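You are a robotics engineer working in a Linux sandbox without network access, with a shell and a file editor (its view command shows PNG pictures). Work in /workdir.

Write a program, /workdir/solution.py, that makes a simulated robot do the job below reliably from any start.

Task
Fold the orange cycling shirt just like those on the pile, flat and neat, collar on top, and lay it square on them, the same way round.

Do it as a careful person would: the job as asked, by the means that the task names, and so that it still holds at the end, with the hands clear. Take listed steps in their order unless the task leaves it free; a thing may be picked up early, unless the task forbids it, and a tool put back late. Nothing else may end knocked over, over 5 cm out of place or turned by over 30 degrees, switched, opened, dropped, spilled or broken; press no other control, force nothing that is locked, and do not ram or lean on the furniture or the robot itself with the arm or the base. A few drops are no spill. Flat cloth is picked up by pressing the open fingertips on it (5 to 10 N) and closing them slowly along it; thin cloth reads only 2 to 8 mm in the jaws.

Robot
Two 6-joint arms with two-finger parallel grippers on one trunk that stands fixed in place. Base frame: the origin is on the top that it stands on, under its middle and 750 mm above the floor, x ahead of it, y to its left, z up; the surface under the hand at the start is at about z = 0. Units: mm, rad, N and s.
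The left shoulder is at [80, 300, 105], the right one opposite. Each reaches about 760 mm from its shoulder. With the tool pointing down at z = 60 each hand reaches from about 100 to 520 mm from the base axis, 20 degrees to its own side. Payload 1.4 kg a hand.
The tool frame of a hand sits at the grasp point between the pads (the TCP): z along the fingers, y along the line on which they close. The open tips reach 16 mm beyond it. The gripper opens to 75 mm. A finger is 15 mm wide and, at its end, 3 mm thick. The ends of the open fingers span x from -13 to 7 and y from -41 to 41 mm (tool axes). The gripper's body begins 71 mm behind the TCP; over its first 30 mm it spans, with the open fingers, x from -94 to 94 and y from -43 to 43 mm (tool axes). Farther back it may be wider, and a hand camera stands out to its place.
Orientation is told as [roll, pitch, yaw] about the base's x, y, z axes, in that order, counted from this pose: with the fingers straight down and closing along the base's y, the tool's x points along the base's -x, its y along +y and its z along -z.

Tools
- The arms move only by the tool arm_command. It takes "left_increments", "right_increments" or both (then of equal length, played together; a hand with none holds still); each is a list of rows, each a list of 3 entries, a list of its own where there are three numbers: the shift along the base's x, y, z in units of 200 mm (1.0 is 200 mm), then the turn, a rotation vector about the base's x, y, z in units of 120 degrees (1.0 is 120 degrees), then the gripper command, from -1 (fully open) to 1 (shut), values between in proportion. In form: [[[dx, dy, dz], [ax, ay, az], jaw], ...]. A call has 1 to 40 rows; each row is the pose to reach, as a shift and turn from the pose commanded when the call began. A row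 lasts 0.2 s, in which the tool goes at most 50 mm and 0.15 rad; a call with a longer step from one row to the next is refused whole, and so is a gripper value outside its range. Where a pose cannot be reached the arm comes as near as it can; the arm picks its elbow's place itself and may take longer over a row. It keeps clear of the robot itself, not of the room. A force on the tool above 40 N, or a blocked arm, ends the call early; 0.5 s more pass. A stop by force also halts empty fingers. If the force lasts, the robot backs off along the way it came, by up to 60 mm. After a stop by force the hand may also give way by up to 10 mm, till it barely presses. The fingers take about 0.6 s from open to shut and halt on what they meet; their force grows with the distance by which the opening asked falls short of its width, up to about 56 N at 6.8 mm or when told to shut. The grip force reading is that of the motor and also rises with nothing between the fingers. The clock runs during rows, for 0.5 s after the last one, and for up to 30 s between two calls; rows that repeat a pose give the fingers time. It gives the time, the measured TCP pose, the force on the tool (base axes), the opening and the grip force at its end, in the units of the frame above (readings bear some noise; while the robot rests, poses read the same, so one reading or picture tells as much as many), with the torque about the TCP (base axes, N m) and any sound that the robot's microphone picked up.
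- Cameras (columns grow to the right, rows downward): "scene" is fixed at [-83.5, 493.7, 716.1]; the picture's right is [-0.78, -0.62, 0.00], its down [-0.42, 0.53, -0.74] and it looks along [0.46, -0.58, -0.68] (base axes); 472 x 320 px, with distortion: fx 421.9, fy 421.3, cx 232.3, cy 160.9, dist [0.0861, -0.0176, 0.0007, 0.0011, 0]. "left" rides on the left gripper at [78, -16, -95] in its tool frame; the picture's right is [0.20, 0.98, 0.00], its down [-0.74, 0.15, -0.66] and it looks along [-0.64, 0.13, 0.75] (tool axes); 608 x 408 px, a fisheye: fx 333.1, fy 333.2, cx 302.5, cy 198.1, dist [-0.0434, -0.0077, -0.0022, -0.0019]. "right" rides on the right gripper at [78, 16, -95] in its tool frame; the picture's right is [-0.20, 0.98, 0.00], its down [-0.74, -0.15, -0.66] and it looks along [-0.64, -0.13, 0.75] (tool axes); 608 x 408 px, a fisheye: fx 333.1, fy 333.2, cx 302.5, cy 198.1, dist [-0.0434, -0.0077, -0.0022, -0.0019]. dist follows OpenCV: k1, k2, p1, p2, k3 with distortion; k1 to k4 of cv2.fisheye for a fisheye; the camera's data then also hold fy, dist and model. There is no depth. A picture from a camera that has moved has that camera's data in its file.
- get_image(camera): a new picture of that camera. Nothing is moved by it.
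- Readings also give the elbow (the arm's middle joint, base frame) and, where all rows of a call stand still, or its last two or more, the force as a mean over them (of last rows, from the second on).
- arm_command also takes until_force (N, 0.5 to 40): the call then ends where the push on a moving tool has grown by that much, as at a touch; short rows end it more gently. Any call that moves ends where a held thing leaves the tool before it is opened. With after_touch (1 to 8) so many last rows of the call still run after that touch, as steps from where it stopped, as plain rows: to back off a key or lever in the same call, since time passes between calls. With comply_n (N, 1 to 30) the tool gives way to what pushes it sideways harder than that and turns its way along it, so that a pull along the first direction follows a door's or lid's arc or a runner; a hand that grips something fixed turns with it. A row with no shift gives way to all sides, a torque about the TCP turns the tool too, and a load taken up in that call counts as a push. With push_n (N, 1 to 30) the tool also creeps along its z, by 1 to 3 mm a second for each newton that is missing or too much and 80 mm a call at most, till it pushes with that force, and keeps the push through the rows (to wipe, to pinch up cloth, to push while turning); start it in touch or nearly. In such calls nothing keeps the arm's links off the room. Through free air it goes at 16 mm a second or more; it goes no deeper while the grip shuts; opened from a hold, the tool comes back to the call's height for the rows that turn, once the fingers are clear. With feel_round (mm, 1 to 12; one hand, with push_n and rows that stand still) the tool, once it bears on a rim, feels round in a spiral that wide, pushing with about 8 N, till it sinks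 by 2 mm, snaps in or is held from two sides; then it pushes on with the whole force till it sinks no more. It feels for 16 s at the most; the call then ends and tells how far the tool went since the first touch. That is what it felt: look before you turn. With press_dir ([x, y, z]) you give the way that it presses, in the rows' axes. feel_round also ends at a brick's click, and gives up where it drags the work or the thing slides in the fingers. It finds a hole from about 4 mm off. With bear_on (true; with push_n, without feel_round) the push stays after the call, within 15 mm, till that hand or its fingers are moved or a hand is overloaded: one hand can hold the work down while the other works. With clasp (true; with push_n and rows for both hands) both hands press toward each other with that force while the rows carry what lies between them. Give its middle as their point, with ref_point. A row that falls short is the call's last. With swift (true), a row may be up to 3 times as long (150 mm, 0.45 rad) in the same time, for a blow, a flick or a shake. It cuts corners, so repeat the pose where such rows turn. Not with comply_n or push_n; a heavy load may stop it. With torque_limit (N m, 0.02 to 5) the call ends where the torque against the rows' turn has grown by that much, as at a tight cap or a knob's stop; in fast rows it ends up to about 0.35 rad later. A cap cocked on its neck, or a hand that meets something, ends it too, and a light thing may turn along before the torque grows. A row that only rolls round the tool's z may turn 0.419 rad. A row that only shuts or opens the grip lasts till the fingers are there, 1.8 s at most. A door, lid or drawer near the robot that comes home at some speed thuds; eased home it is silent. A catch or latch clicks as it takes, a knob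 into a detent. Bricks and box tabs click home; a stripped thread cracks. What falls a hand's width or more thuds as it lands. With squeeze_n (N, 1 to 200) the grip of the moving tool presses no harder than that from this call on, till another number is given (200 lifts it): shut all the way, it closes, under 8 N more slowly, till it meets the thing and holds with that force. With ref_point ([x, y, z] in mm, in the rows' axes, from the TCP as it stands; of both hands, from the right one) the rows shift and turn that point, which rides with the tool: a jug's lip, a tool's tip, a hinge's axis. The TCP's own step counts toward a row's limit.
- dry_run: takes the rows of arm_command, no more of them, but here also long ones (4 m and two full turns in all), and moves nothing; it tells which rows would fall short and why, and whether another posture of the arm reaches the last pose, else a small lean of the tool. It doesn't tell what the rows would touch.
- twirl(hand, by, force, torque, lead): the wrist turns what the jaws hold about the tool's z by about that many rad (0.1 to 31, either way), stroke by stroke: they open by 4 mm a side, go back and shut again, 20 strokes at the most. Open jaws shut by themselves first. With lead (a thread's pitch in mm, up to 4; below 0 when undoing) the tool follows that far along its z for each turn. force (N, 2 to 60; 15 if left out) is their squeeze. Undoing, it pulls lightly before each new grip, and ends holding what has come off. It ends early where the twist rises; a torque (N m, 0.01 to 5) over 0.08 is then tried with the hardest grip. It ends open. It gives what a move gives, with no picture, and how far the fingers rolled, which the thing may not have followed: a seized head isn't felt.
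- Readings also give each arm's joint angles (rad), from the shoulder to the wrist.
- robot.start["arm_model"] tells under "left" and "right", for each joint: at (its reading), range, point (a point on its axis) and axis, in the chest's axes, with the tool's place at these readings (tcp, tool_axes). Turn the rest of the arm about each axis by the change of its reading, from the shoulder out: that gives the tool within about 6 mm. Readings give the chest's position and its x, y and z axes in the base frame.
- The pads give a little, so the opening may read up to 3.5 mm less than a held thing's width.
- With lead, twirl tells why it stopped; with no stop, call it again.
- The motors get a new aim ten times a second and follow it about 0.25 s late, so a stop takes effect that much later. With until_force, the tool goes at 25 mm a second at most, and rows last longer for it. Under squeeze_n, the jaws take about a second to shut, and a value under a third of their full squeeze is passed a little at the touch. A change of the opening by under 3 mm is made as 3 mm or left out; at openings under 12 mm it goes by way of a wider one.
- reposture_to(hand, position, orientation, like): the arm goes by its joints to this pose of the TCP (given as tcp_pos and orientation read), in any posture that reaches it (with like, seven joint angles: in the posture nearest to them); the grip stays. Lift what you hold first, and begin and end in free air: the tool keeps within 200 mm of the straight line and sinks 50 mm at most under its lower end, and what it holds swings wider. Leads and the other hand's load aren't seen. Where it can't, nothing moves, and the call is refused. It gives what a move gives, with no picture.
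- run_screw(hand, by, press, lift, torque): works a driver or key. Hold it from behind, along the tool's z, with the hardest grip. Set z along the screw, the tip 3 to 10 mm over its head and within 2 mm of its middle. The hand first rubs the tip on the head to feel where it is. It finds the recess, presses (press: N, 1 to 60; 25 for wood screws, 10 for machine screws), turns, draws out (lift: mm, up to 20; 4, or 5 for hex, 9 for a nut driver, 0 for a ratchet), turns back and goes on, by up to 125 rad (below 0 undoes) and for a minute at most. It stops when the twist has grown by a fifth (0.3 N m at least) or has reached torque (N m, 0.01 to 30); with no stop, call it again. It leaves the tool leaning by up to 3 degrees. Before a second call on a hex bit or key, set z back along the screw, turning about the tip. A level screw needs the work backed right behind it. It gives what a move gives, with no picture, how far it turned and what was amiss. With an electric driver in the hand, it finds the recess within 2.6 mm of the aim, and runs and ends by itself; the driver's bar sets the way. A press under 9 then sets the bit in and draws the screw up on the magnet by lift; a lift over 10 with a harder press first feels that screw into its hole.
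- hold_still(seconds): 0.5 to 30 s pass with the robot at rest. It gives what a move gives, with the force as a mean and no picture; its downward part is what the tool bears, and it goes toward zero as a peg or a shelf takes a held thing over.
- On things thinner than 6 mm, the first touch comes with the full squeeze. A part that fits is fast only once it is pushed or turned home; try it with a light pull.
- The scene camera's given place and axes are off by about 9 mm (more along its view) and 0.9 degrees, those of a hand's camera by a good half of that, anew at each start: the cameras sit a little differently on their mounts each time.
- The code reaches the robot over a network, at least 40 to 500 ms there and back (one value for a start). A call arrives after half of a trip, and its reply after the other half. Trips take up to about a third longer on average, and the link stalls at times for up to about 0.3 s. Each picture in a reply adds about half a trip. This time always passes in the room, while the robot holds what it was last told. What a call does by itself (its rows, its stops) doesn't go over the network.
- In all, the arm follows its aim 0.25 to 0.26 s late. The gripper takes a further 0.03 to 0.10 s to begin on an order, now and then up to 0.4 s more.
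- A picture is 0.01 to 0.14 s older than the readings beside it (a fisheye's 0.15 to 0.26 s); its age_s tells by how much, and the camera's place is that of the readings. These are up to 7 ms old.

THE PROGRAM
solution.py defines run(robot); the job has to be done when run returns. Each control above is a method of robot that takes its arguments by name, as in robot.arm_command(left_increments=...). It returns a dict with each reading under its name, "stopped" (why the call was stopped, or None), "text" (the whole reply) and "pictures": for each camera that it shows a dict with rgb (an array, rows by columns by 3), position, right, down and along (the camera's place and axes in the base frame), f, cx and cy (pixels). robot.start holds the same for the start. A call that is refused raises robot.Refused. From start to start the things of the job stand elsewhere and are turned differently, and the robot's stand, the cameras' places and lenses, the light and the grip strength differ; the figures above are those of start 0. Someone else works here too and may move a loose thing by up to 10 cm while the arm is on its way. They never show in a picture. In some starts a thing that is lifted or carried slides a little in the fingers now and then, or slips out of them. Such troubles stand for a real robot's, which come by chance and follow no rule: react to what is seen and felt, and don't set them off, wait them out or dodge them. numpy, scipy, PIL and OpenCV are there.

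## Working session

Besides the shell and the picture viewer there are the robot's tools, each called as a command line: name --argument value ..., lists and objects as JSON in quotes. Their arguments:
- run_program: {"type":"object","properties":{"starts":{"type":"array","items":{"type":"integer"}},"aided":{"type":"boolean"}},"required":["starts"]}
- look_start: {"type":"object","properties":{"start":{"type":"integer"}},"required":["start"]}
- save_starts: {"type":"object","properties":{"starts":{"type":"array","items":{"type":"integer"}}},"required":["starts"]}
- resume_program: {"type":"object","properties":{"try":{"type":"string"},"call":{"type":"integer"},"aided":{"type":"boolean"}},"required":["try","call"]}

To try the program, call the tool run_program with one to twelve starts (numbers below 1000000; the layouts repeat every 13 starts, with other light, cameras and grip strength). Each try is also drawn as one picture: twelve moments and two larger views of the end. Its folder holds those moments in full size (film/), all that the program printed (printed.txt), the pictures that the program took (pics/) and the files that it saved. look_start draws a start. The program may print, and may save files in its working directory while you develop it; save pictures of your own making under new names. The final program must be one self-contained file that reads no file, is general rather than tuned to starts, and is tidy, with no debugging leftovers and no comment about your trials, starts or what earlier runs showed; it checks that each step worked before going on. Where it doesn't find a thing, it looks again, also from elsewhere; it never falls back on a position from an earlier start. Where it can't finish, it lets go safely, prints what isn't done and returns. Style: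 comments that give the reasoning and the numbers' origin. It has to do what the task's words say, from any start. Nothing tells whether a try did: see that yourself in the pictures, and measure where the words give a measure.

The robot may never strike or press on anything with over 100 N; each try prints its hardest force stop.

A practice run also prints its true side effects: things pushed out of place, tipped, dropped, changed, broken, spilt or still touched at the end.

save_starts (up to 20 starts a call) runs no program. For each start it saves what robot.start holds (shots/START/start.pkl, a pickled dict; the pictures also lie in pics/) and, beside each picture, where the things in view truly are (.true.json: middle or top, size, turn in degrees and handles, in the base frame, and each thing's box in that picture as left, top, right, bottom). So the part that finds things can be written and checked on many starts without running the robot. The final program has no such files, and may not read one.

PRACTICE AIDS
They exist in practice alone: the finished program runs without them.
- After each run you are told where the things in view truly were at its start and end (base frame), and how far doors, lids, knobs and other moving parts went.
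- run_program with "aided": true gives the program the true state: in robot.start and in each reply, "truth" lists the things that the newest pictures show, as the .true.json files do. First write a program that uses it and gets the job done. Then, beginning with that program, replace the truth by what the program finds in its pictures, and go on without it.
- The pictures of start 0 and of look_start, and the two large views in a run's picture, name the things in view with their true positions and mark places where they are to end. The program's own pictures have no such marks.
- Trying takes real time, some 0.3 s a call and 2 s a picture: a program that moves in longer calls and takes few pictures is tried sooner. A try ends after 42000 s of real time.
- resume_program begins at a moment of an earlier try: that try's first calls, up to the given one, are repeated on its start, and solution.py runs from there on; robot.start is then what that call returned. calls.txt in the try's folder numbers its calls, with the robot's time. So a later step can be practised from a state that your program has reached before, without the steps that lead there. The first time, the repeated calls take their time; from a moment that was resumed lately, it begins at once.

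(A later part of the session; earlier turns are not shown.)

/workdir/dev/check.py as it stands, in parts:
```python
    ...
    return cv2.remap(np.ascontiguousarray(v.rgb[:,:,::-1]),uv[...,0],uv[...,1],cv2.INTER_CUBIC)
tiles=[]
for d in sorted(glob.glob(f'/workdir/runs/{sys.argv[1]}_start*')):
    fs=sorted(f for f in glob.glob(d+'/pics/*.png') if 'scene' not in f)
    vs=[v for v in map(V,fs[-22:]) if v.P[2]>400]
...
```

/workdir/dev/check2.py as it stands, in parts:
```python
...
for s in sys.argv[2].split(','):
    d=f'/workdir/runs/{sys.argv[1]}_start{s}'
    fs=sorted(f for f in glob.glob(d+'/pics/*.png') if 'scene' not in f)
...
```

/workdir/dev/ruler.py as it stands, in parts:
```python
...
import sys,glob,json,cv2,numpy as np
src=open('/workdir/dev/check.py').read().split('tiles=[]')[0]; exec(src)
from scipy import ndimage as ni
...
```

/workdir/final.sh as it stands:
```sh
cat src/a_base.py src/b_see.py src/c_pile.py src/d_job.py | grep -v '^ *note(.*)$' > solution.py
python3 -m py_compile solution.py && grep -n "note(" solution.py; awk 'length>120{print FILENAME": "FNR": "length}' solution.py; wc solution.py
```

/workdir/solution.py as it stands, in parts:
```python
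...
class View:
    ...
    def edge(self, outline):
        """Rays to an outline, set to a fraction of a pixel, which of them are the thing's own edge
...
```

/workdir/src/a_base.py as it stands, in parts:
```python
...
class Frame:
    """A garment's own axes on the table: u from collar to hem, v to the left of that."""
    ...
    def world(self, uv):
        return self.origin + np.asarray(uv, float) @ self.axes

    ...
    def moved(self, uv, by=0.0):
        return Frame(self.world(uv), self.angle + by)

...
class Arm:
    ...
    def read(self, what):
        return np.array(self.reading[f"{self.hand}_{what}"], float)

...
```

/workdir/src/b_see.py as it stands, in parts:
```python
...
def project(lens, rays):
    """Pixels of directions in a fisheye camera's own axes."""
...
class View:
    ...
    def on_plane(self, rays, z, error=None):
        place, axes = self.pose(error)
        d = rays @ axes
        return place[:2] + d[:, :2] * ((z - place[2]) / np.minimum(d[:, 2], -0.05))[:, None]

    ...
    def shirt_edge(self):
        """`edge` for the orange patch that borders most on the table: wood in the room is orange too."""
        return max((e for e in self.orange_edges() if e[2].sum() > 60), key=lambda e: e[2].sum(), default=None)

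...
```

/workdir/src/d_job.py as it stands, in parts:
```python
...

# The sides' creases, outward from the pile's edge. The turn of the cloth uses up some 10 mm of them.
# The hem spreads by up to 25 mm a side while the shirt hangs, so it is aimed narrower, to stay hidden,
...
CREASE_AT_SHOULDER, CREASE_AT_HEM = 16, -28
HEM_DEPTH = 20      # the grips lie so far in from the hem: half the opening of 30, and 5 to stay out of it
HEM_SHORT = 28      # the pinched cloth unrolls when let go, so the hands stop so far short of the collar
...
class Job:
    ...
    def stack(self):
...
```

```bash
cd /workdir && sed -n 608,640p solution.py; sed -n 720,795p solution.py; cat dev/strips.py | head -50; cat dev/widths.py | head -40; cat runs/040_start132/calls.txt | head -80 | cut -c1-110
```

```text
        rays = np.vstack([np.zeros((0, 3))] + [rays[table] for rays, _, table in self.orange_edges()])
        points = self.on_plane(rays, z)
        return points[np.linalg.norm(points - xy, axis=1) < radius]


class Shirt:
    """A T-shirt's cut in its own frame, from the middle of the collar's back edge.

    The numbers are half the outline of this kind of shirt: collar, shoulder, cuff, armpit and hem
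    corner. `stretch` fits them to the one on the table."""

    CUT = np.array([(0, 0), (-2, 23), (-8, 42), (-17, 53), (-5, 66), (28, 147), (62, 210), (94, 260),
                    (187, 203), (170, 165), (433, 165)], float)
    THICKNESS = 2.5

    def __init__(self, stretch=(1, 1)):
        self.half = self.CUT * stretch
        self.outline = np.vstack([self.half[::-1], self.half[1:] * [1, -1]])
        self.top, self.length, self.cuff = self.half[3, 0], self.half[-1, 0], self.half[7:9]


def find_flat_shirt(points):
    """The frame that lays the cut best on these edge points, and their median misfit."""
    points = points[::max(1, len(points) // 120)]
    outline, middle, fits = Shirt().outline, (points.min(0) + points.max(0)) / 2, []
    for angle in np.arange(0, 2 * np.pi, np.pi / 8):
        fit = least_squares(lambda x: edge_distance(Frame(x[:2], x[2]).local(points), outline),
                            np.r_[middle - 200 * toward(angle), angle], loss="soft_l1", f_scale=8,
                            x_scale=[1, 1, 0.005], max_nfev=25)
        fits.append((fit.cost, Frame(fit.x[:2], wrap(fit.x[2])), np.median(np.abs(fit.fun))))
    return min(fits, key=lambda f: f[0])[1:]


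        return pick(self.margins, ((points - self.CELLS[0, 0]) / 10 + 1)[..., ::-1])


class Packet:
    """A folded shirt: its frame (from its middle, u from the collar to the fold), its size, and a
    height: for the pile that of its top, for the orange shirt that of what it lies on."""

    THICKNESS = 21.0    # of a folded shirt; the bulge of its edge lies half as high

    def __init__(self, frame, length, width, height=0.0):
        self.frame, self.length, self.width, self.height = frame, length, width, height

    def distance(self, points, frame=None):
        beyond = np.abs((frame or self.frame).local(points)) - [self.length / 2, self.width / 2]
        return np.linalg.norm(np.maximum(beyond, 0), axis=-1)


def side_lines(local):
    """Slope and offset of the left and right edges of a long patch, from the middle of its length."""
    u0, u1 = local[:, 0].min(), local[:, 0].max()
    middle = local[np.abs(local[:, 0] - (u0 + u1) / 2) < 0.33 * (u1 - u0)]
    centre = (middle[:, 1].min() + middle[:, 1].max()) / 2
    return [np.polyfit(*middle[side * (middle[:, 1] - centre) > 0].T, 1) for side in (1, -1)]


def width_of(local):
    left, right = side_lines(local)
    return left[1] - right[1]


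def square_up(points, frame):
    """The frame shifted sideways and turned to run midway between these points' two side edges."""
    for _ in range(2):
        left, right = side_lines(frame.local(points))
        frame = frame.moved([0, (left[1] + right[1]) / 2], np.arctan((left[0] + right[0]) / 2))
    return frame


def end_at(local, v, way):
    """How far along u an outline reaches at this v, forward (way 1) or backward (-1)."""
    half = local[way * (local[:, 0] - local[:, 0].mean()) >= 0]
    off = np.abs(half[:, 1] - v)
    return way * (way * half[off <= max(7, off.min()), 0]).max()


def fit_packet(points, height=0.0):
    """The packet whose outline these points are, and the depth of the collar's notch, which tells
    that end from the fold. The collar's two points stand 0.27 of the width off the middle."""
    centre, size, degrees = cv2.minAreaRect(points.astype(np.float32))
    frame = square_up(points, Frame(centre, np.radians(degrees + (90 if size[1] > size[0] else 0))))
    u, v = frame.local(points).T
    width = width_of(frame.local(points))

    def notch(way):
        middle, wings = np.abs(v) < 0.08 * width, np.abs(np.abs(v) - 0.27 * width) < 0.1 * width
        if not middle.any() or not wings.any():
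            return 0.0
        return np.mean([(way * u[wings & (s * v > 0)]).max(initial=0) for s in (1, -1)]) - (way * u[middle]).max()

    depths = notch(-1), notch(1)
    frame = frame.moved([(u.min() + u.max()) / 2, 0], 0 if depths[0] > depths[1] else np.pi)
    return Packet(frame, np.ptp(u), width, height), max(depths) - min(depths)


def refit_packet(points, expected):
    """The orange packet by its outline. Where the hem hides the collar's notch, and on the pile, where
    the collar droops over the edge, it is taken to lie roughly as expected. Its ends leave out a stray
    corner and the bulge of the fold."""
    packet, notch = fit_packet(points)
    frame = square_up(points, packet.frame if notch > 10 and not expected.height else expected.frame)
    near, far = np.percentile(frame.local(points)[:, 0], [1, 92])
    frame = frame.moved([(near + far) / 2, 0])
    return Packet(frame, far - near, width_of(frame.local(points)), expected.height)


def pile_edges(view):
exec(open('/workdir/dev/viz.py').read())
# usage: strips.py runs(comma) : the strip after both sleeves, by layout
ims=[]
for r in sys.argv[1].split(','):
    ds={int(d.split('start')[1])%13:d for d in glob.glob(f'/workdir/runs/{r}_start*')}
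    for L in range(13):
        f=glob.glob(ds[L]+'/v03_top.jpg') if L in ds else []
        im=cv2.imread(f[0])[20:510,70:310] if f else np.zeros((490,240,3),np.uint8)
        ims.append(lab(cv2.resize(im,None,fx=.62,fy=.62,interpolation=cv2.INTER_AREA),f"L{L} {ds[L].split('start')[1] if L in ds else ''}"))
m=tile(ims,13); cv2.imwrite('/workdir/dev/m.png',m); print(m.shape)
exec(open('/workdir/dev/viz.py').read())
import re
def org(im):
    h,s,v=np.moveaxis(cv2.cvtColor(cv2.GaussianBlur(im,(0,0),1).astype(np.float32)/255,cv2.COLOR_BGR2HSV),-1,0)
    m=(((h<33)|(h>352))&(s>0.42)&(v>0.2)).astype(np.uint8)
    n,l,st,_=cv2.connectedComponentsWithStats(m); m=(l==1+st[1:,4].argmax()).astype(np.uint8)
    return m
def edges(m,rows,res,c0):
    out=[]
    for r in rows:
        c=np.nonzero(m[r-3:r+4].max(0))[0]; out.append((c.min()*res+c0,c.max()*res+c0) if len(c) else (np.nan,np.nan))
    return np.array(out)
for r in sys.argv[1].split(','):
    A=[]
    for d in sorted(glob.glob(f'/workdir/runs/{r}_start*')):
        try:
            L=open(d+'/log.txt').read(); var=re.findall('VARIANT (.*)',L)[0]
            t=sorted(glob.glob(d+'/v*top.jpg'))[1]; e=edges(org(cv2.imread(t)),[50+u for u in (35,100,215,330,400)],1,-190)
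            p=sorted(glob.glob(d+'/v*pack.jpg'))[-1]; ep=edges(org(cv2.imread(p)),[int((160+u)/.7) for u in (-75,-40,20,85)],.7,-150)
            f=sorted(glob.glob(d+'/v*final.jpg'))[0]; ef=edges(org(cv2.imread(f)),[int((160+u)/.7) for u in (-90,-50,20,85)],.7,-150)
            row=np.r_[e[:,1],-e[:,0],np.ptp(ep,axis=1),np.ptp(ef,axis=1)]; A.append(row)
            print(d[-11:],'strip+',e[:,1].round(),'strip-',-e[:,0].round(),'pack',np.ptp(ep,axis=1).round(),'final',np.ptp(ef,axis=1).round(),var[:12])
        except Exception as x: print(d,x)
    print('mean',np.nanmean(A,0).round()); print('sd  ',np.nanstd(A,0).round())
1 1.4 s arm_command
2 3.7 s arm_command
3 3.8 s get_image
4 6.0 s arm_command
5 6.2 s get_image
6 8.5 s arm_command
7 8.7 s get_image
8 10.4 s arm_command
9 12.1 s arm_command
10 12.3 s get_image
11 14.6 s arm_command
12 14.8 s get_image
13 17.0 s arm_command
14 17.1 s get_image
15 22.7 s arm_command
16 22.9 s get_image
17 26.0 s arm_command
18 26.1 s get_image
19 30.8 s arm_command
20 31.8 s arm_command
21 32.0 s get_image
22 33.1 s arm_command
23 34.8 s arm_command
24 38.7 s arm_command
25 40.0 s arm_command
26 41.5 s arm_command
27 42.5 s arm_command
28 45.0 s arm_command
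29 46.5 s arm_command
30 47.6 s arm_command
31 49.2 s arm_command
32 49.4 s get_image
33 51.8 s arm_command
34 52.8 s arm_command
35 53.0 s get_image
36 54.0 s arm_command
37 55.7 s arm_command
38 59.8 s arm_command
39 61.5 s arm_command
40 63.0 s arm_command
41 64.1 s arm_command
42 66.5 s arm_command
43 68.0 s arm_command
44 69.3 s arm_command
45 71.6 s arm_command
46 71.7 s get_image
47 76.9 s arm_command
48 78.8 s arm_command
49 79.8 s arm_command
50 80.0 s get_image
51 80.3 s get_image
52 82.1 s arm_command
53 84.0 s arm_command
54 88.4 s arm_command
55 90.4 s arm_command
56 92.1 s arm_command
57 95.3 s arm_command
58 95.5 s get_image
59 95.8 s get_image
60 98.9 s arm_command
61 101.6 s arm_command
62 103.1 s arm_command
63 104.5 s arm_command
64 106.3 s arm_command
65 108.8 s arm_command
66 109.0 s get_image
67 111.2 s arm_command
68 111.3 s get_image
69 118.1 s arm_command
70 120.1 s arm_command
71 121.2 s arm_command
72 123.3 s arm_command
73 129.7 s arm_command
74 130.6 s arm_command
75 132.6 s arm_command
76 134.1 s arm_command
77 134.2 s get_image
78 136.3 s arm_command
79 138.7 s arm_command
80 138.8 s get_image
```

```bash
cd /workdir && cat > dev/stages.py <<'EOF'
"""Top views of the orange cloth in every high view of a hook-free run, upright by its long axis."""
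import sys,glob,json,cv2,numpy as np
exec(open('/workdir/dev/check.py').read().split('tiles=[]')[0])
rows=[]
for s in sys.argv[2].split(','):
    d=glob.glob(f'/workdir/runs/{sys.argv[1]}_start{s}')[0]
    fs=sorted(f for f in glob.glob(d+'/pics/*.png') if 'scene' not in f); tiles=[]
    for v in map(V,fs):
        if v.P[2]<400 or int(v.f.split('/')[-1][:3])<24: continue
        e=v.shirt_edge()
        if e is None or e[1].mean()<.9: continue
        pts=v.on_plane(e[0][e[1]],6); c,size,deg=cv2.minAreaRect(pts.astype(np.float32))
        if min(size)>420: continue
        fr=S.Frame(c,np.radians(deg+(90 if size[1]>size[0] else 0)))
        if fr.axes[0]@unit0<0 if (unit0:=np.array([1.,0])) is not None else 0: fr=fr.moved([0,0],np.pi)
        h=250 if max(size)>350 else 250; w=200 if min(size)>280 else 135
        U,W=np.meshgrid(np.arange(-h,h,1.),np.arange(-w,w,1.),indexing='ij')
        uv=S.project(v.lens,(np.dstack([fr.world(np.stack([U,W],-1)),np.full(U.shape,6.)])-v.P)@v.A.T).astype(np.float32)
        im=cv2.remap(np.ascontiguousarray(v.rgb[:,:,::-1]),uv[...,0],uv[...,1],cv2.INTER_CUBIC)
        cv2.putText(im,s+' '+v.f.split('/')[-1][:5]+' %.0fx%.0f'%(min(size),max(size)),(4,16),0,.55,(0,0,0),2); tiles.append(im)
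    r=np.hstack(tiles[:6]); rows.append(np.pad(r,((0,0),(0,max(0,1800-r.shape[1])),(0,0)))[:,:1800])
cv2.imwrite('/workdir/dev/m.png',cv2.resize(np.vstack(rows),None,fx=.8,fy=.8,interpolation=cv2.INTER_AREA))
EOF
sed -i 's/if fr.axes\[0\]@unit0<0 if (unit0:=np.array(\[1.,0\])) is not None else 0:/if fr.axes[0][0]<0:/' dev/stages.py; python3 dev/stages.py 040 132,133,134
```

```text
(no output)
```

View /workdir/dev/m.png

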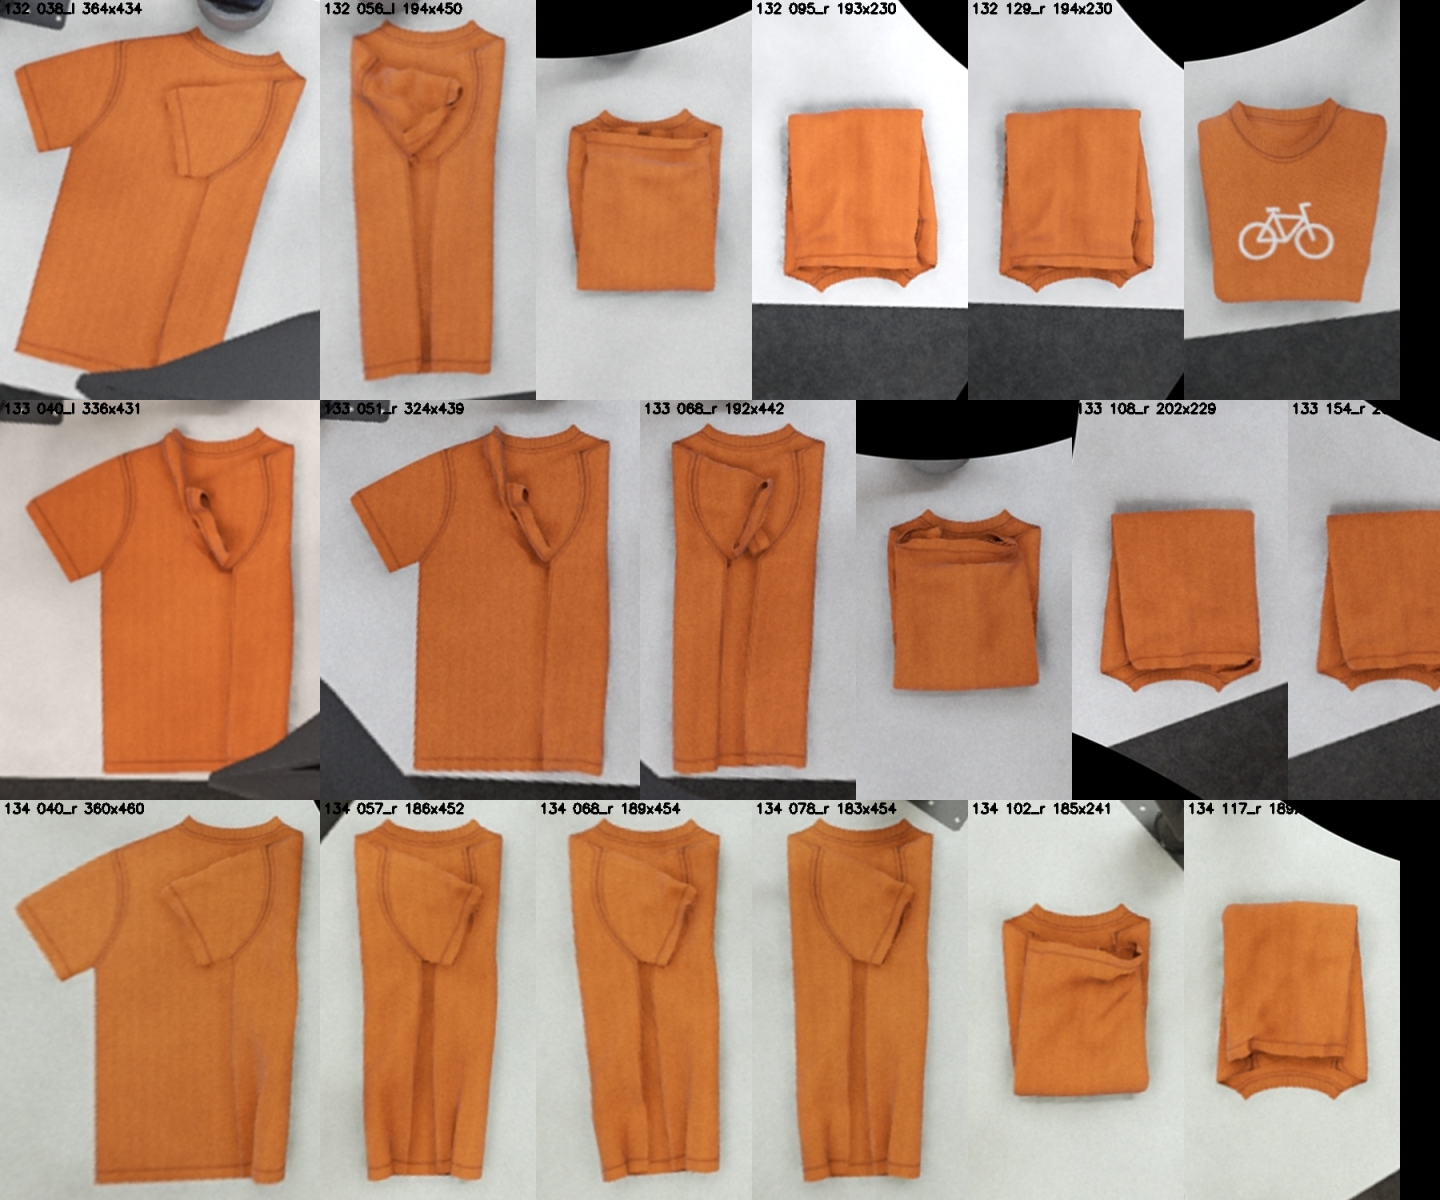

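```bash
cd /workdir && ls runs | sed 's/_start.*//' | sort | uniq -c | tail -14; for r in 039 037 036 035; do ls -d runs/${r}_start* >/dev/null 2>&1 && { echo "== $r $(grep -h '^CREASE_AT' $(ls -d runs/${r}_start* | head -1)/solution.py)"; python3 dev/ruler.py $r 2>&1 | tail -14; }; done
```

```text
     12 023
      1 025
      1 026
      1 027
      1 029
     12 030
     12 031
      1 033
      1 034
     12 035
      1 037
     12 038
     12 039
     12 040
== 039 CREASE_AT_SHOULDER, CREASE_AT_HEM = 15, -24
115 pile 185 x 226 (n=2)  laid 199 x 238 (n=1)
116 pile 182 x 223 (n=4)  laid 207 x 243 (n=1)
117 pile 186 x 225 (n=5)  laid 200 x 231 (n=2)
118 pile 183 x 223 (n=4)  laid 207 x 238 (n=3)
119 pile 187 x 228 (n=3)  laid 219 x 242 (n=3)
120 pile 181 x 222 (n=4)  laid 207 x 237 (n=3)
121 pile 187 x 228 (n=3)  laid 192 x 248 (n=1)
122 pile 186 x 226 (n=3)  laid 201 x 241 (n=1)
123 pile 184 x 226 (n=3)  laid 218 x 247 (n=1)
124 pile 181 x 220 (n=4)  laid 201 x 230 (n=3)
126 pile 197 x 240 (n=4)  laid 185 x 242 (n=3)
127 pile 188 x 227 (n=4)  laid 208 x 255 (n=1)
pile over all [105.4 185.6 225. ] [3.4 5.5 7. ]
== 037 CREASE_AT_SHOULDER, CREASE_AT_HEM = 16, -28
numpy/_core/fromnumeric.py:3860: RuntimeWarning: Mean of empty slice.
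  return _methods._mean(a, axis=axis, dtype=dtype,
numpy/_core/_methods.py:144: RuntimeWarning: invalid value encountered in scalar divide
  ret = ret.dtype.type(ret / rcount)
numpy/_core/_methods.py:222: RuntimeWarning: Degrees of freedom <= 0 for slice
  ret = _var(a, axis=axis, dtype=dtype, out=out, ddof=ddof,
numpy/_core/_methods.py:180: RuntimeWarning: invalid value encountered in divide
  arrmean = um.true_divide(arrmean, div, out=arrmean,
numpy/_core/_methods.py:214: RuntimeWarning: invalid value encountered in scalar divide
  ret = ret.dtype.type(ret / rcount)
111 pile -  laid -
pile over all nan nan
== 035 CREASE_AT_SHOULDER, CREASE_AT_HEM = 16, -28
102 pile -  laid 191 x 243 (n=1)
103 pile 194 x 237 (n=4)  laid 189 x 236 (n=1)
104 pile 185 x 224 (n=4)  laid 209 x 231 (n=2)
105 pile 184 x 224 (n=6)  laid 205 x 244 (n=3)
106 pile 184 x 224 (n=3)  laid 200 x 229 (n=3)
107 pile 188 x 228 (n=4)  laid 201 x 251 (n=3)
108 pile 186 x 227 (n=3)  laid 198 x 231 (n=1)
109 pile 187 x 227 (n=3)  laid 210 x 227 (n=1)
110 pile 185 x 226 (n=3)  laid 192 x 239 (n=1)
111 pile 185 x 225 (n=2)  laid -
113 pile 184 x 224 (n=3)  laid 196 x 228 (n=3)
114 pile 186 x 225 (n=3)  laid 195 x 240 (n=1)
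pile over all [105.4 185.  225.1] [3.1 5.7 7.5]
```

```bash
cd /workdir && python3 dev/stages.py 040 128,129,140 && cp dev/m.png dev/ma.png && cat dev/hooks.py | head -90; ls *.sh; cat dev.sh build.sh 2>/dev/null; ls *.md 2>/dev/null
```

```text
# ======================= development only =======================
import warnings; warnings.simplefilter('ignore')
import time as _time, pickle as _pickle, traceback as _tb
_S = dict(n=0, t0=_time.time(), views=[], job=None)
def _log(*a):
    with open('log.txt', 'a') as f: print(*a, file=f)
def _top(view, frame, z, ur, vr, res=1.0):
    U, V = np.meshgrid(np.arange(*ur, res), np.arange(*vr, res), indexing='ij')
    xy = frame.world(np.stack([U, V], -1)); c, A = view.pose()
    uv = project(view.lens, (np.dstack([xy, np.full(U.shape, z)]) - c) @ A.T).astype(np.float32)
    im = cv2.remap(np.ascontiguousarray(view.rgb[:, :, ::-1]), uv[..., 0], uv[..., 1], cv2.INTER_CUBIC)
    for u in range(-200, 600, 50):
        for v in range(-300, 301, 50):
            cv2.circle(im, (int((v - vr[0]) / res), int((u - ur[0]) / res)), 1, (255, 0, 0) if u and v else (0, 160, 0), -1)
    return im
def _save(im, tag):
    _S['n'] += 1; cv2.imwrite(f"v{_S['n']:02d}_{tag}.jpg", im, [1, 93])
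def _keep(tag, view, frame):
    _S['views'].append(dict(tag=tag, hand=view.arm.hand, lens=view.lens, pose=view.pose(), shut=view.shut, origin=frame.origin, angle=frame.angle))
    _pickle.dump(_S['views'], open('views.pkl', 'wb'))
_S['moves'] = []
def _detail(w):
    A, B = w
    for qa, qb in zip(w[A], w[B]):
        (pa, Ta), (pb, Tb) = A.tip(qa), B.tip(qb); v = unit(pa - pb); g0 = Goal(np.zeros(3), 0, np.zeros(3))
        sa, sb = A.misfit(qa, g0, 0)[1], B.misfit(qb, g0, 0)[1]
        g = np.linalg.norm(sa[:, None] - sb, axis=-1) - A.RADII[:, None] - A.RADII
        d = lambda T: '%3.0f/%3.0f cam%4.1f' % (np.degrees(np.arcsin(T[:, 2] @ v)), np.degrees(np.arcsin(T[:2, 2] @ -normal(v))), T[:, 0] @ v)
        _log('  PLANDETAIL', np.round(pa), np.round(pb), 'sep %.0f gap %.0f' % (np.linalg.norm(pa - pb), g.min()), np.unravel_index(g.argmin(), g.shape)[0], np.unravel_index(g.argmin(), g.shape)[1], d(Ta), d(Tb), np.round(qa, 1), np.round(qb, 1))
    return True
def note(what, *a):
    r = np.round; job = _S['job']
    if what in ('hover', 'shut', 'pinched', 'apex', 'laid'):
        if what == 'pinched': _log('GAP', job.stage, *[x.read('finger_gap') for x in a])
        if what in SNAP.get(job.stage, ()):
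            for arm in a:
                v = arm.picture(); _keep(what, v, job.frame); _save(v.rgb[:, :, ::-1], job.stage + '_' + what + arm.hand[0])
            if what in ('apex', 'laid') and job.stage in SCENE: _save(job.robot.get_image(camera='scene')['pictures']['scene']['rgb'][:, :, ::-1], job.stage + '_' + what + 'S')
    elif what == 'moved':
        arm, rows, aim, o = a; tip, tool = arm.tip(); err = arm.read_pose()[0] - aim[0]; R = arm.reading
        _S['moves'].append(dict(hand=arm.hand, aim=aim, q=arm.posture() - arm.offsets, F=arm.read('wrist_force'), T=arm.read('wrist_torque'), o=o, text=R.get('text'), n=len(rows)))
        _pickle.dump(_S['moves'], open('moves.pkl', 'wb'))
        _log(f" t={R['time']:.1f} {arm.hand[0]} n={len(rows)} tip {r(tip)} err {r(err)} lean {np.degrees(np.arccos(-tool[2,2])):.0f} hd {np.degrees(bearing(tool[:,1])):.0f} F {arm.read('wrist_force')} gap {arm.read('finger_gap')} q {r(arm.posture(),1)}", 'sw' if o else '', R['stopped'] or '', 'SHORT '+R['text'].split('arm can:')[1].split(chr(10))[0][:110] if 'arm can:' in R.get('text','') else '')
        if R['stopped'] and 'held thing' not in R['stopped']: print('stop', job.stage, R['stopped'][15:70])
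    elif what == 'plan' and len(a[0]) == 2: _detail(a[0]); _log('PLAN lr', round(a[1], 1))
    elif what == 'plan':
        _log('PLAN', ''.join(x.hand[0] for x in a[0]), round(a[1], 1))
        for arm, way in a[0].items():
            for q in way: tip, T = arm.tip(q); _log('  PLANDETAIL', r(tip), 'reach %.0f lean %.0f hd %.0f' % (arm.reach(tip[:2]), np.degrees(np.arccos(-T[2, 2])), np.degrees(bearing(T[:, 1]))), r(q, 2))
    elif what == 'trouble': _log(_tb.format_exc())
    elif what == 'calibrated': _log('CAL', r(job.frame.origin), r(np.degrees(job.frame.angle), 1), r(job.shirt.half[-1]), r(a[1], 2), [r(np.degrees(x.offsets), 1) for x in job.arms]); _variant(job.frame.origin)
    elif what == 'pile': p = job.pile; _log('PILE', r(p.frame.origin), r(np.degrees(p.frame.angle), 1), r(p.length), r(p.width), p.height); a[1:] and _keep(what, a[1], p.frame)
    elif what == 'table': _save(np.clip(job.table.margins*1.5+(job.table.margins>0)*60,0,255).astype(np.uint8)[::-1,::-1].repeat(2,0).repeat(2,1), 'table')
    elif what == 'watch':
        _log('WATCH', a[1].arm.hand, r(job.frame.origin), r(np.degrees(job.frame.angle), 1)); _keep(what, a[1], job.frame)
        _save(_top(a[1], job.frame, 6, (-50, 470), (-190, 190)), 'top')
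    elif what == 'packet':
        p = job.packet; _log('PACKET', a[1].arm.hand, r(p.frame.origin), r(np.degrees(p.frame.angle), 1), r(p.length), r(p.width)); _keep(what, a[1], p.frame)
        if not p.height: _save(_top(a[1], p.frame, 12, (-160, 160), (-150, 150), .7), 'pack')
        else: _save(_top(a[1], job.pile.frame, 52, (-160, 160), (-150, 150), .7), 'final')
    elif what == 'final':
        _keep(what, a[1], job.pile.frame); _save(_top(a[1], job.pile.frame, 55, (-160, 160), (-150, 150), .7), 'final')
    else: _log(what.upper(), *[r(x, 2) if isinstance(x, (np.ndarray, float)) else x for x in a])
def _staged(name):
    fn = getattr(Job, name)
    def g(self, *a, **k):
        self.stage = name; _log('==', name); out = fn(self, *a, **k)
        if out is False: _log('FAILED', name)
        return out
    setattr(Job, name, g)
for _n in ('survey', 'fold_sleeve', 'slide', 'fold_in_half', 'lay', 'push_pile'): _staged(_n)
_init = Job.__init__
def _init2(self, robot): _init(self, robot); _S['job'] = self
Job.__init__ = _init2
def _variant(neck):
    key = int(np.argmin(np.linalg.norm(np.array(NECKS) - neck[:2], axis=1)))
    globals().update(VARIANTS.get(key, {})); _log('VARIANT', key, VARIANTS.get(key))
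_run = run
def run(robot):
    try: _run(robot)
    except Exception: _log(_tb.format_exc()); print(_tb.format_exc()[-120:])
    _log('real', round(_time.time() - _S['t0']))
build.sh
final.sh
lab.sh
lab2.sh
cat src/a_base.py src/b_see.py src/c_pile.py src/d_job.py dev/hooks.py dev/var.py > solution.py
```

```bash
cd /workdir && python3 - <<'EOF'
import glob,cv2,numpy as np
t=[]
for d in sorted(glob.glob('runs/035_start*')):
    f=sorted(glob.glob(d+'/v*final.jpg'))
    im=cv2.imread(f[0]) if f else np.zeros((458,429,3),np.uint8)
    im=cv2.resize(im,(365,389),interpolation=cv2.INTER_AREA); cv2.putText(im,d[-3:],(4,22),0,.8,(0,0,0),2); t.append(im)
cv2.imwrite('dev/m.png',np.vstack([np.hstack(t[i:i+4]) for i in range(0,12,4)]))
EOF
```

```text
(no output)
```

View /workdir/dev/m.png

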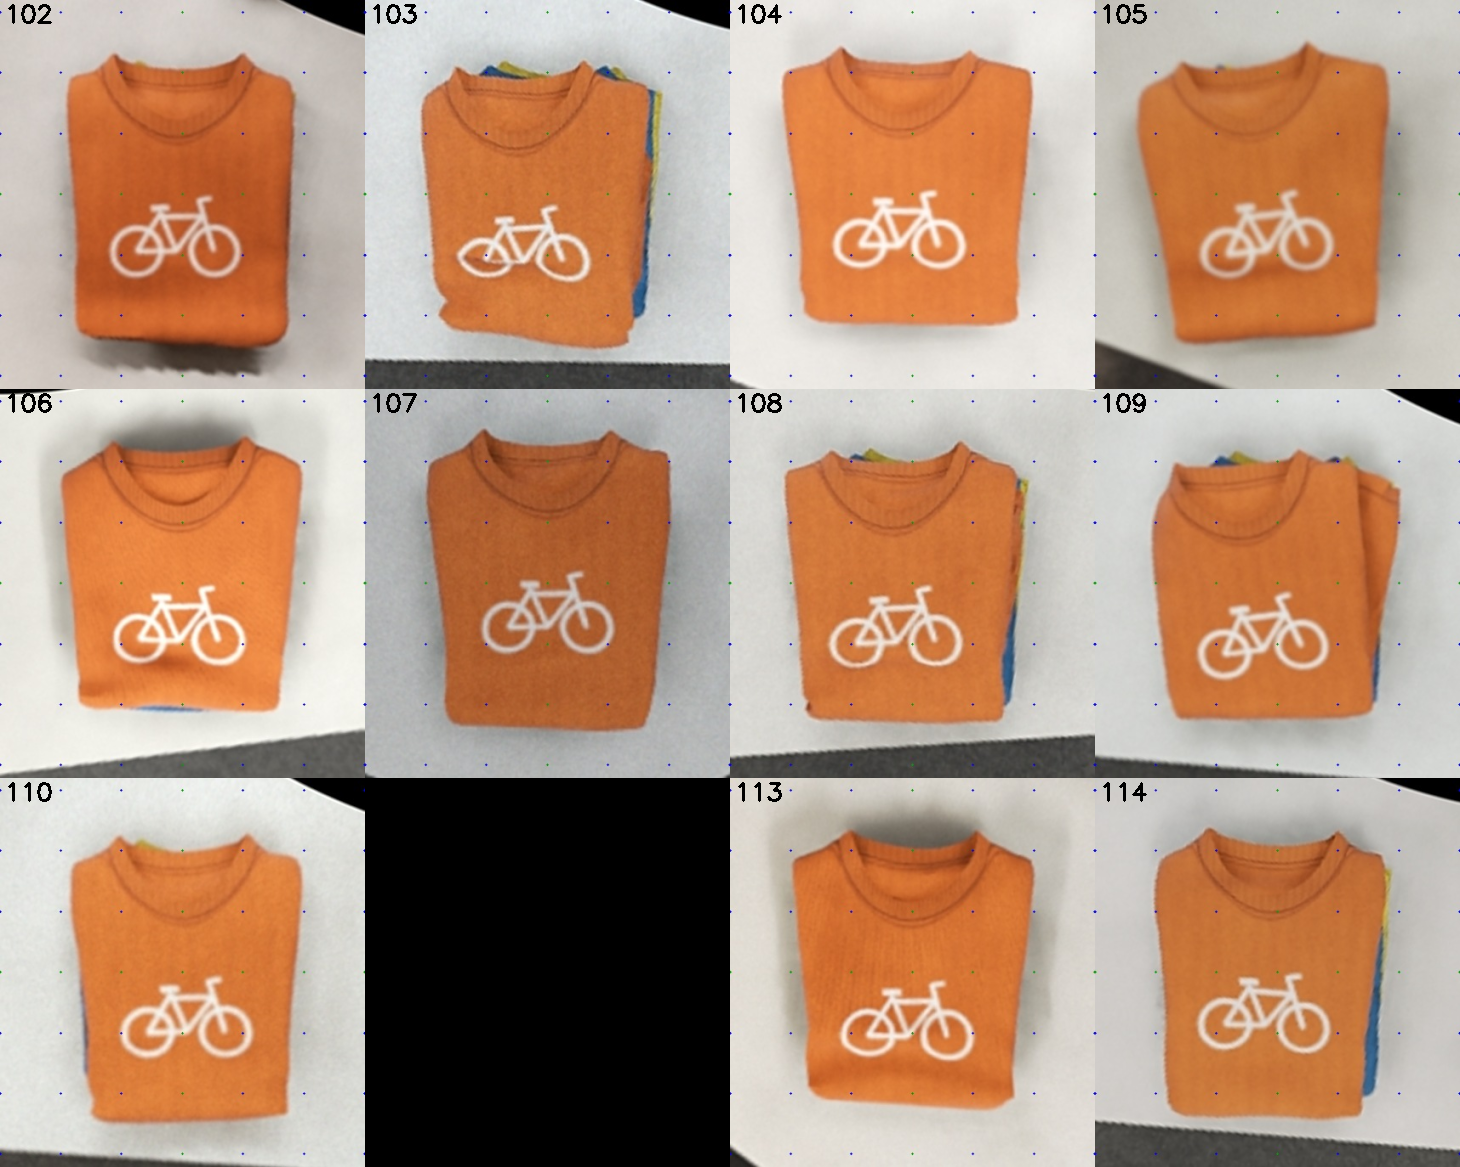

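View /workdir/dev/ma.png

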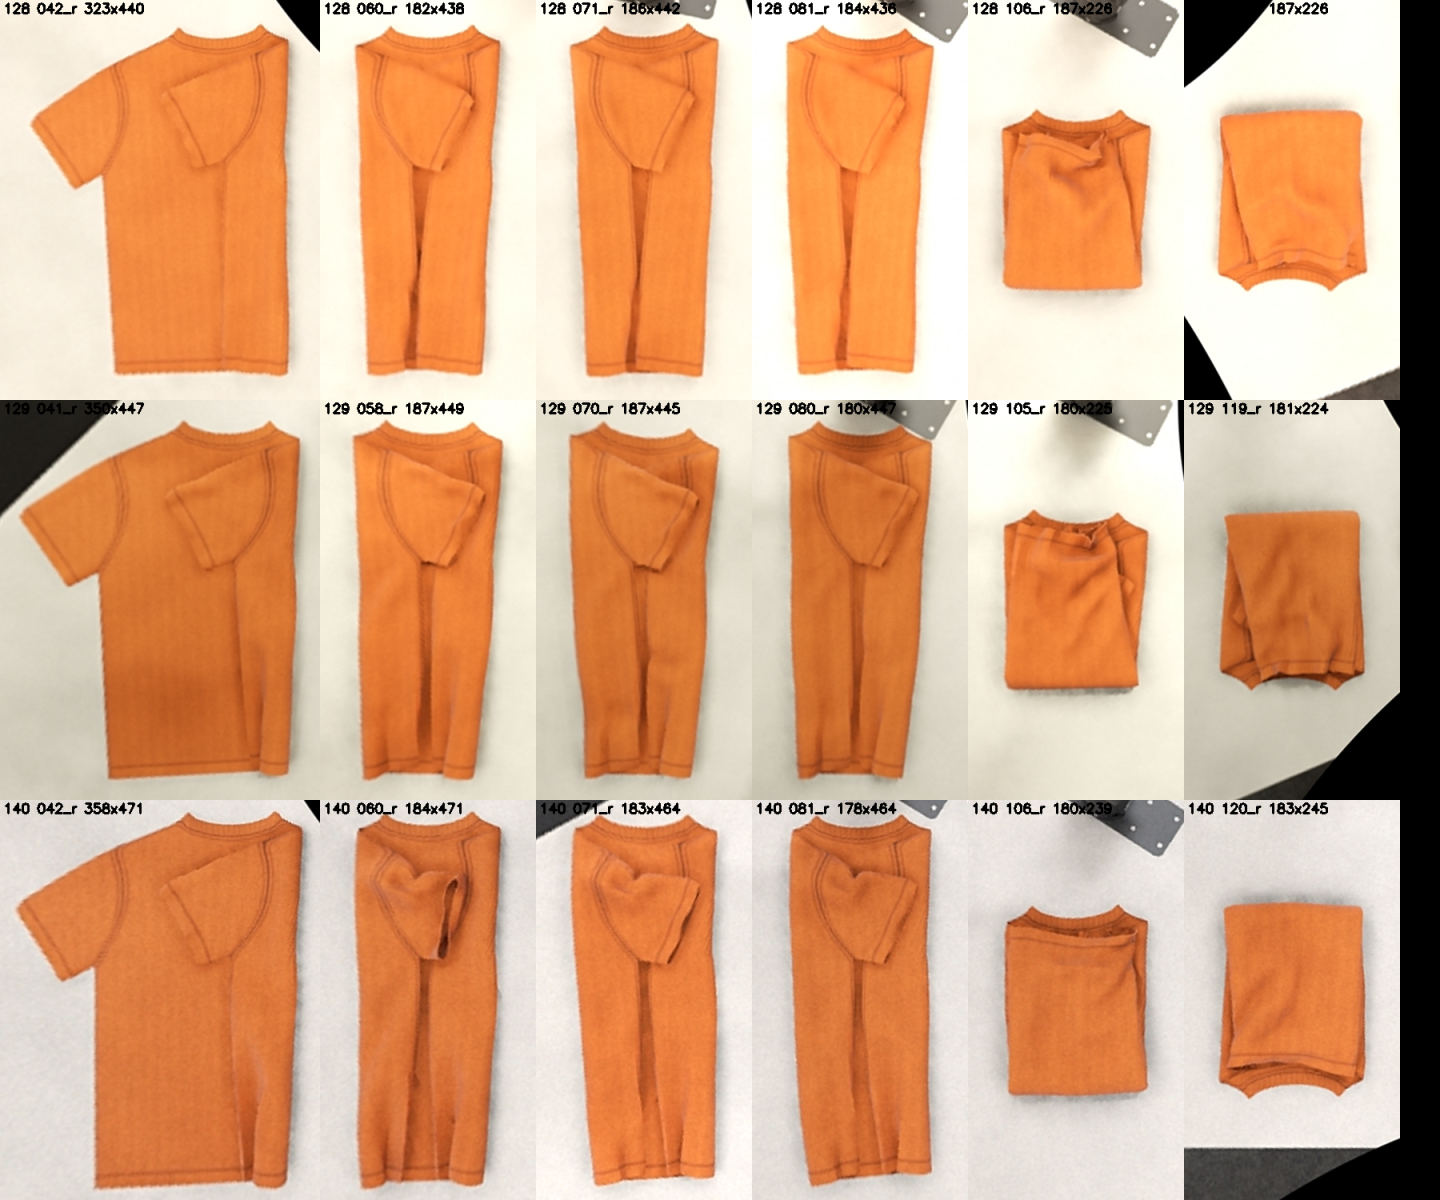

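```bash
cd /workdir && python3 - <<'EOF'
p='src/d_job.py'; s=open(p).read()
old=s[s.index("# The sides' creases, outward"):s.index("HEM_DEPTH = 20")]
print(old)
new='''# The sides' creases, outward from the pile's edge. The turn of the cloth uses up some 20 mm of them, and
# the shoulders get 5 mm a side back while the shirt hangs. The hem spreads by up to 25 mm a side, so it
# is aimed narrower, to stay hidden, but no narrower than two hands need to pinch it side by side.
CREASE_AT_SHOULDER, CREASE_AT_HEM = 14, -29
'''
open(p,'w').write(s.replace(old,new))
EOF
sh final.sh; cp solution.py old/final41.py; diff old/final40.py solution.py
```

```text
# The sides' creases, outward from the pile's edge. The turn of the cloth uses up some 10 mm of them.
# The hem spreads by up to 25 mm a side while the shirt hangs, so it is aimed narrower, to stay hidden,
# but no narrower than two hands need to pinch it side by side.
CREASE_AT_SHOULDER, CREASE_AT_HEM = 16, -28

 1701 11699 89161 solution.py
1064,1067c1064,1067
< # The sides' creases, outward from the pile's edge. The turn of the cloth uses up some 10 mm of them.
< # The hem spreads by up to 25 mm a side while the shirt hangs, so it is aimed narrower, to stay hidden,
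< # but no narrower than two hands need to pinch it side by side.
< CREASE_AT_SHOULDER, CREASE_AT_HEM = 16, -28
---
> # The sides' creases, outward from the pile's edge. The turn of the cloth uses up some 20 mm of them, and
> # the shoulders get 5 mm a side back while the shirt hangs. The hem spreads by up to 25 mm a side, so it
> # is aimed narrower, to stay hidden, but no narrower than two hands need to pinch it side by side.
> CREASE_AT_SHOULDER, CREASE_AT_HEM = 14, -29
```

```bash
cd /workdir && sed -i 's/uses up some 20 mm of them, and/uses up some 15 mm of them, and/' src/d_job.py && sh final.sh && cp solution.py old/final41.py && sed -n 1064,1067p solution.py
```

```text
 1701 11699 89161 solution.py
# The sides' creases, outward from the pile's edge. The turn of the cloth uses up some 15 mm of them, and
# the shoulders get 5 mm a side back while the shirt hangs. The hem spreads by up to 25 mm a side, so it
# is aimed narrower, to stay hidden, but no narrower than two hands need to pinch it side by side.
CREASE_AT_SHOULDER, CREASE_AT_HEM = 14, -29
```

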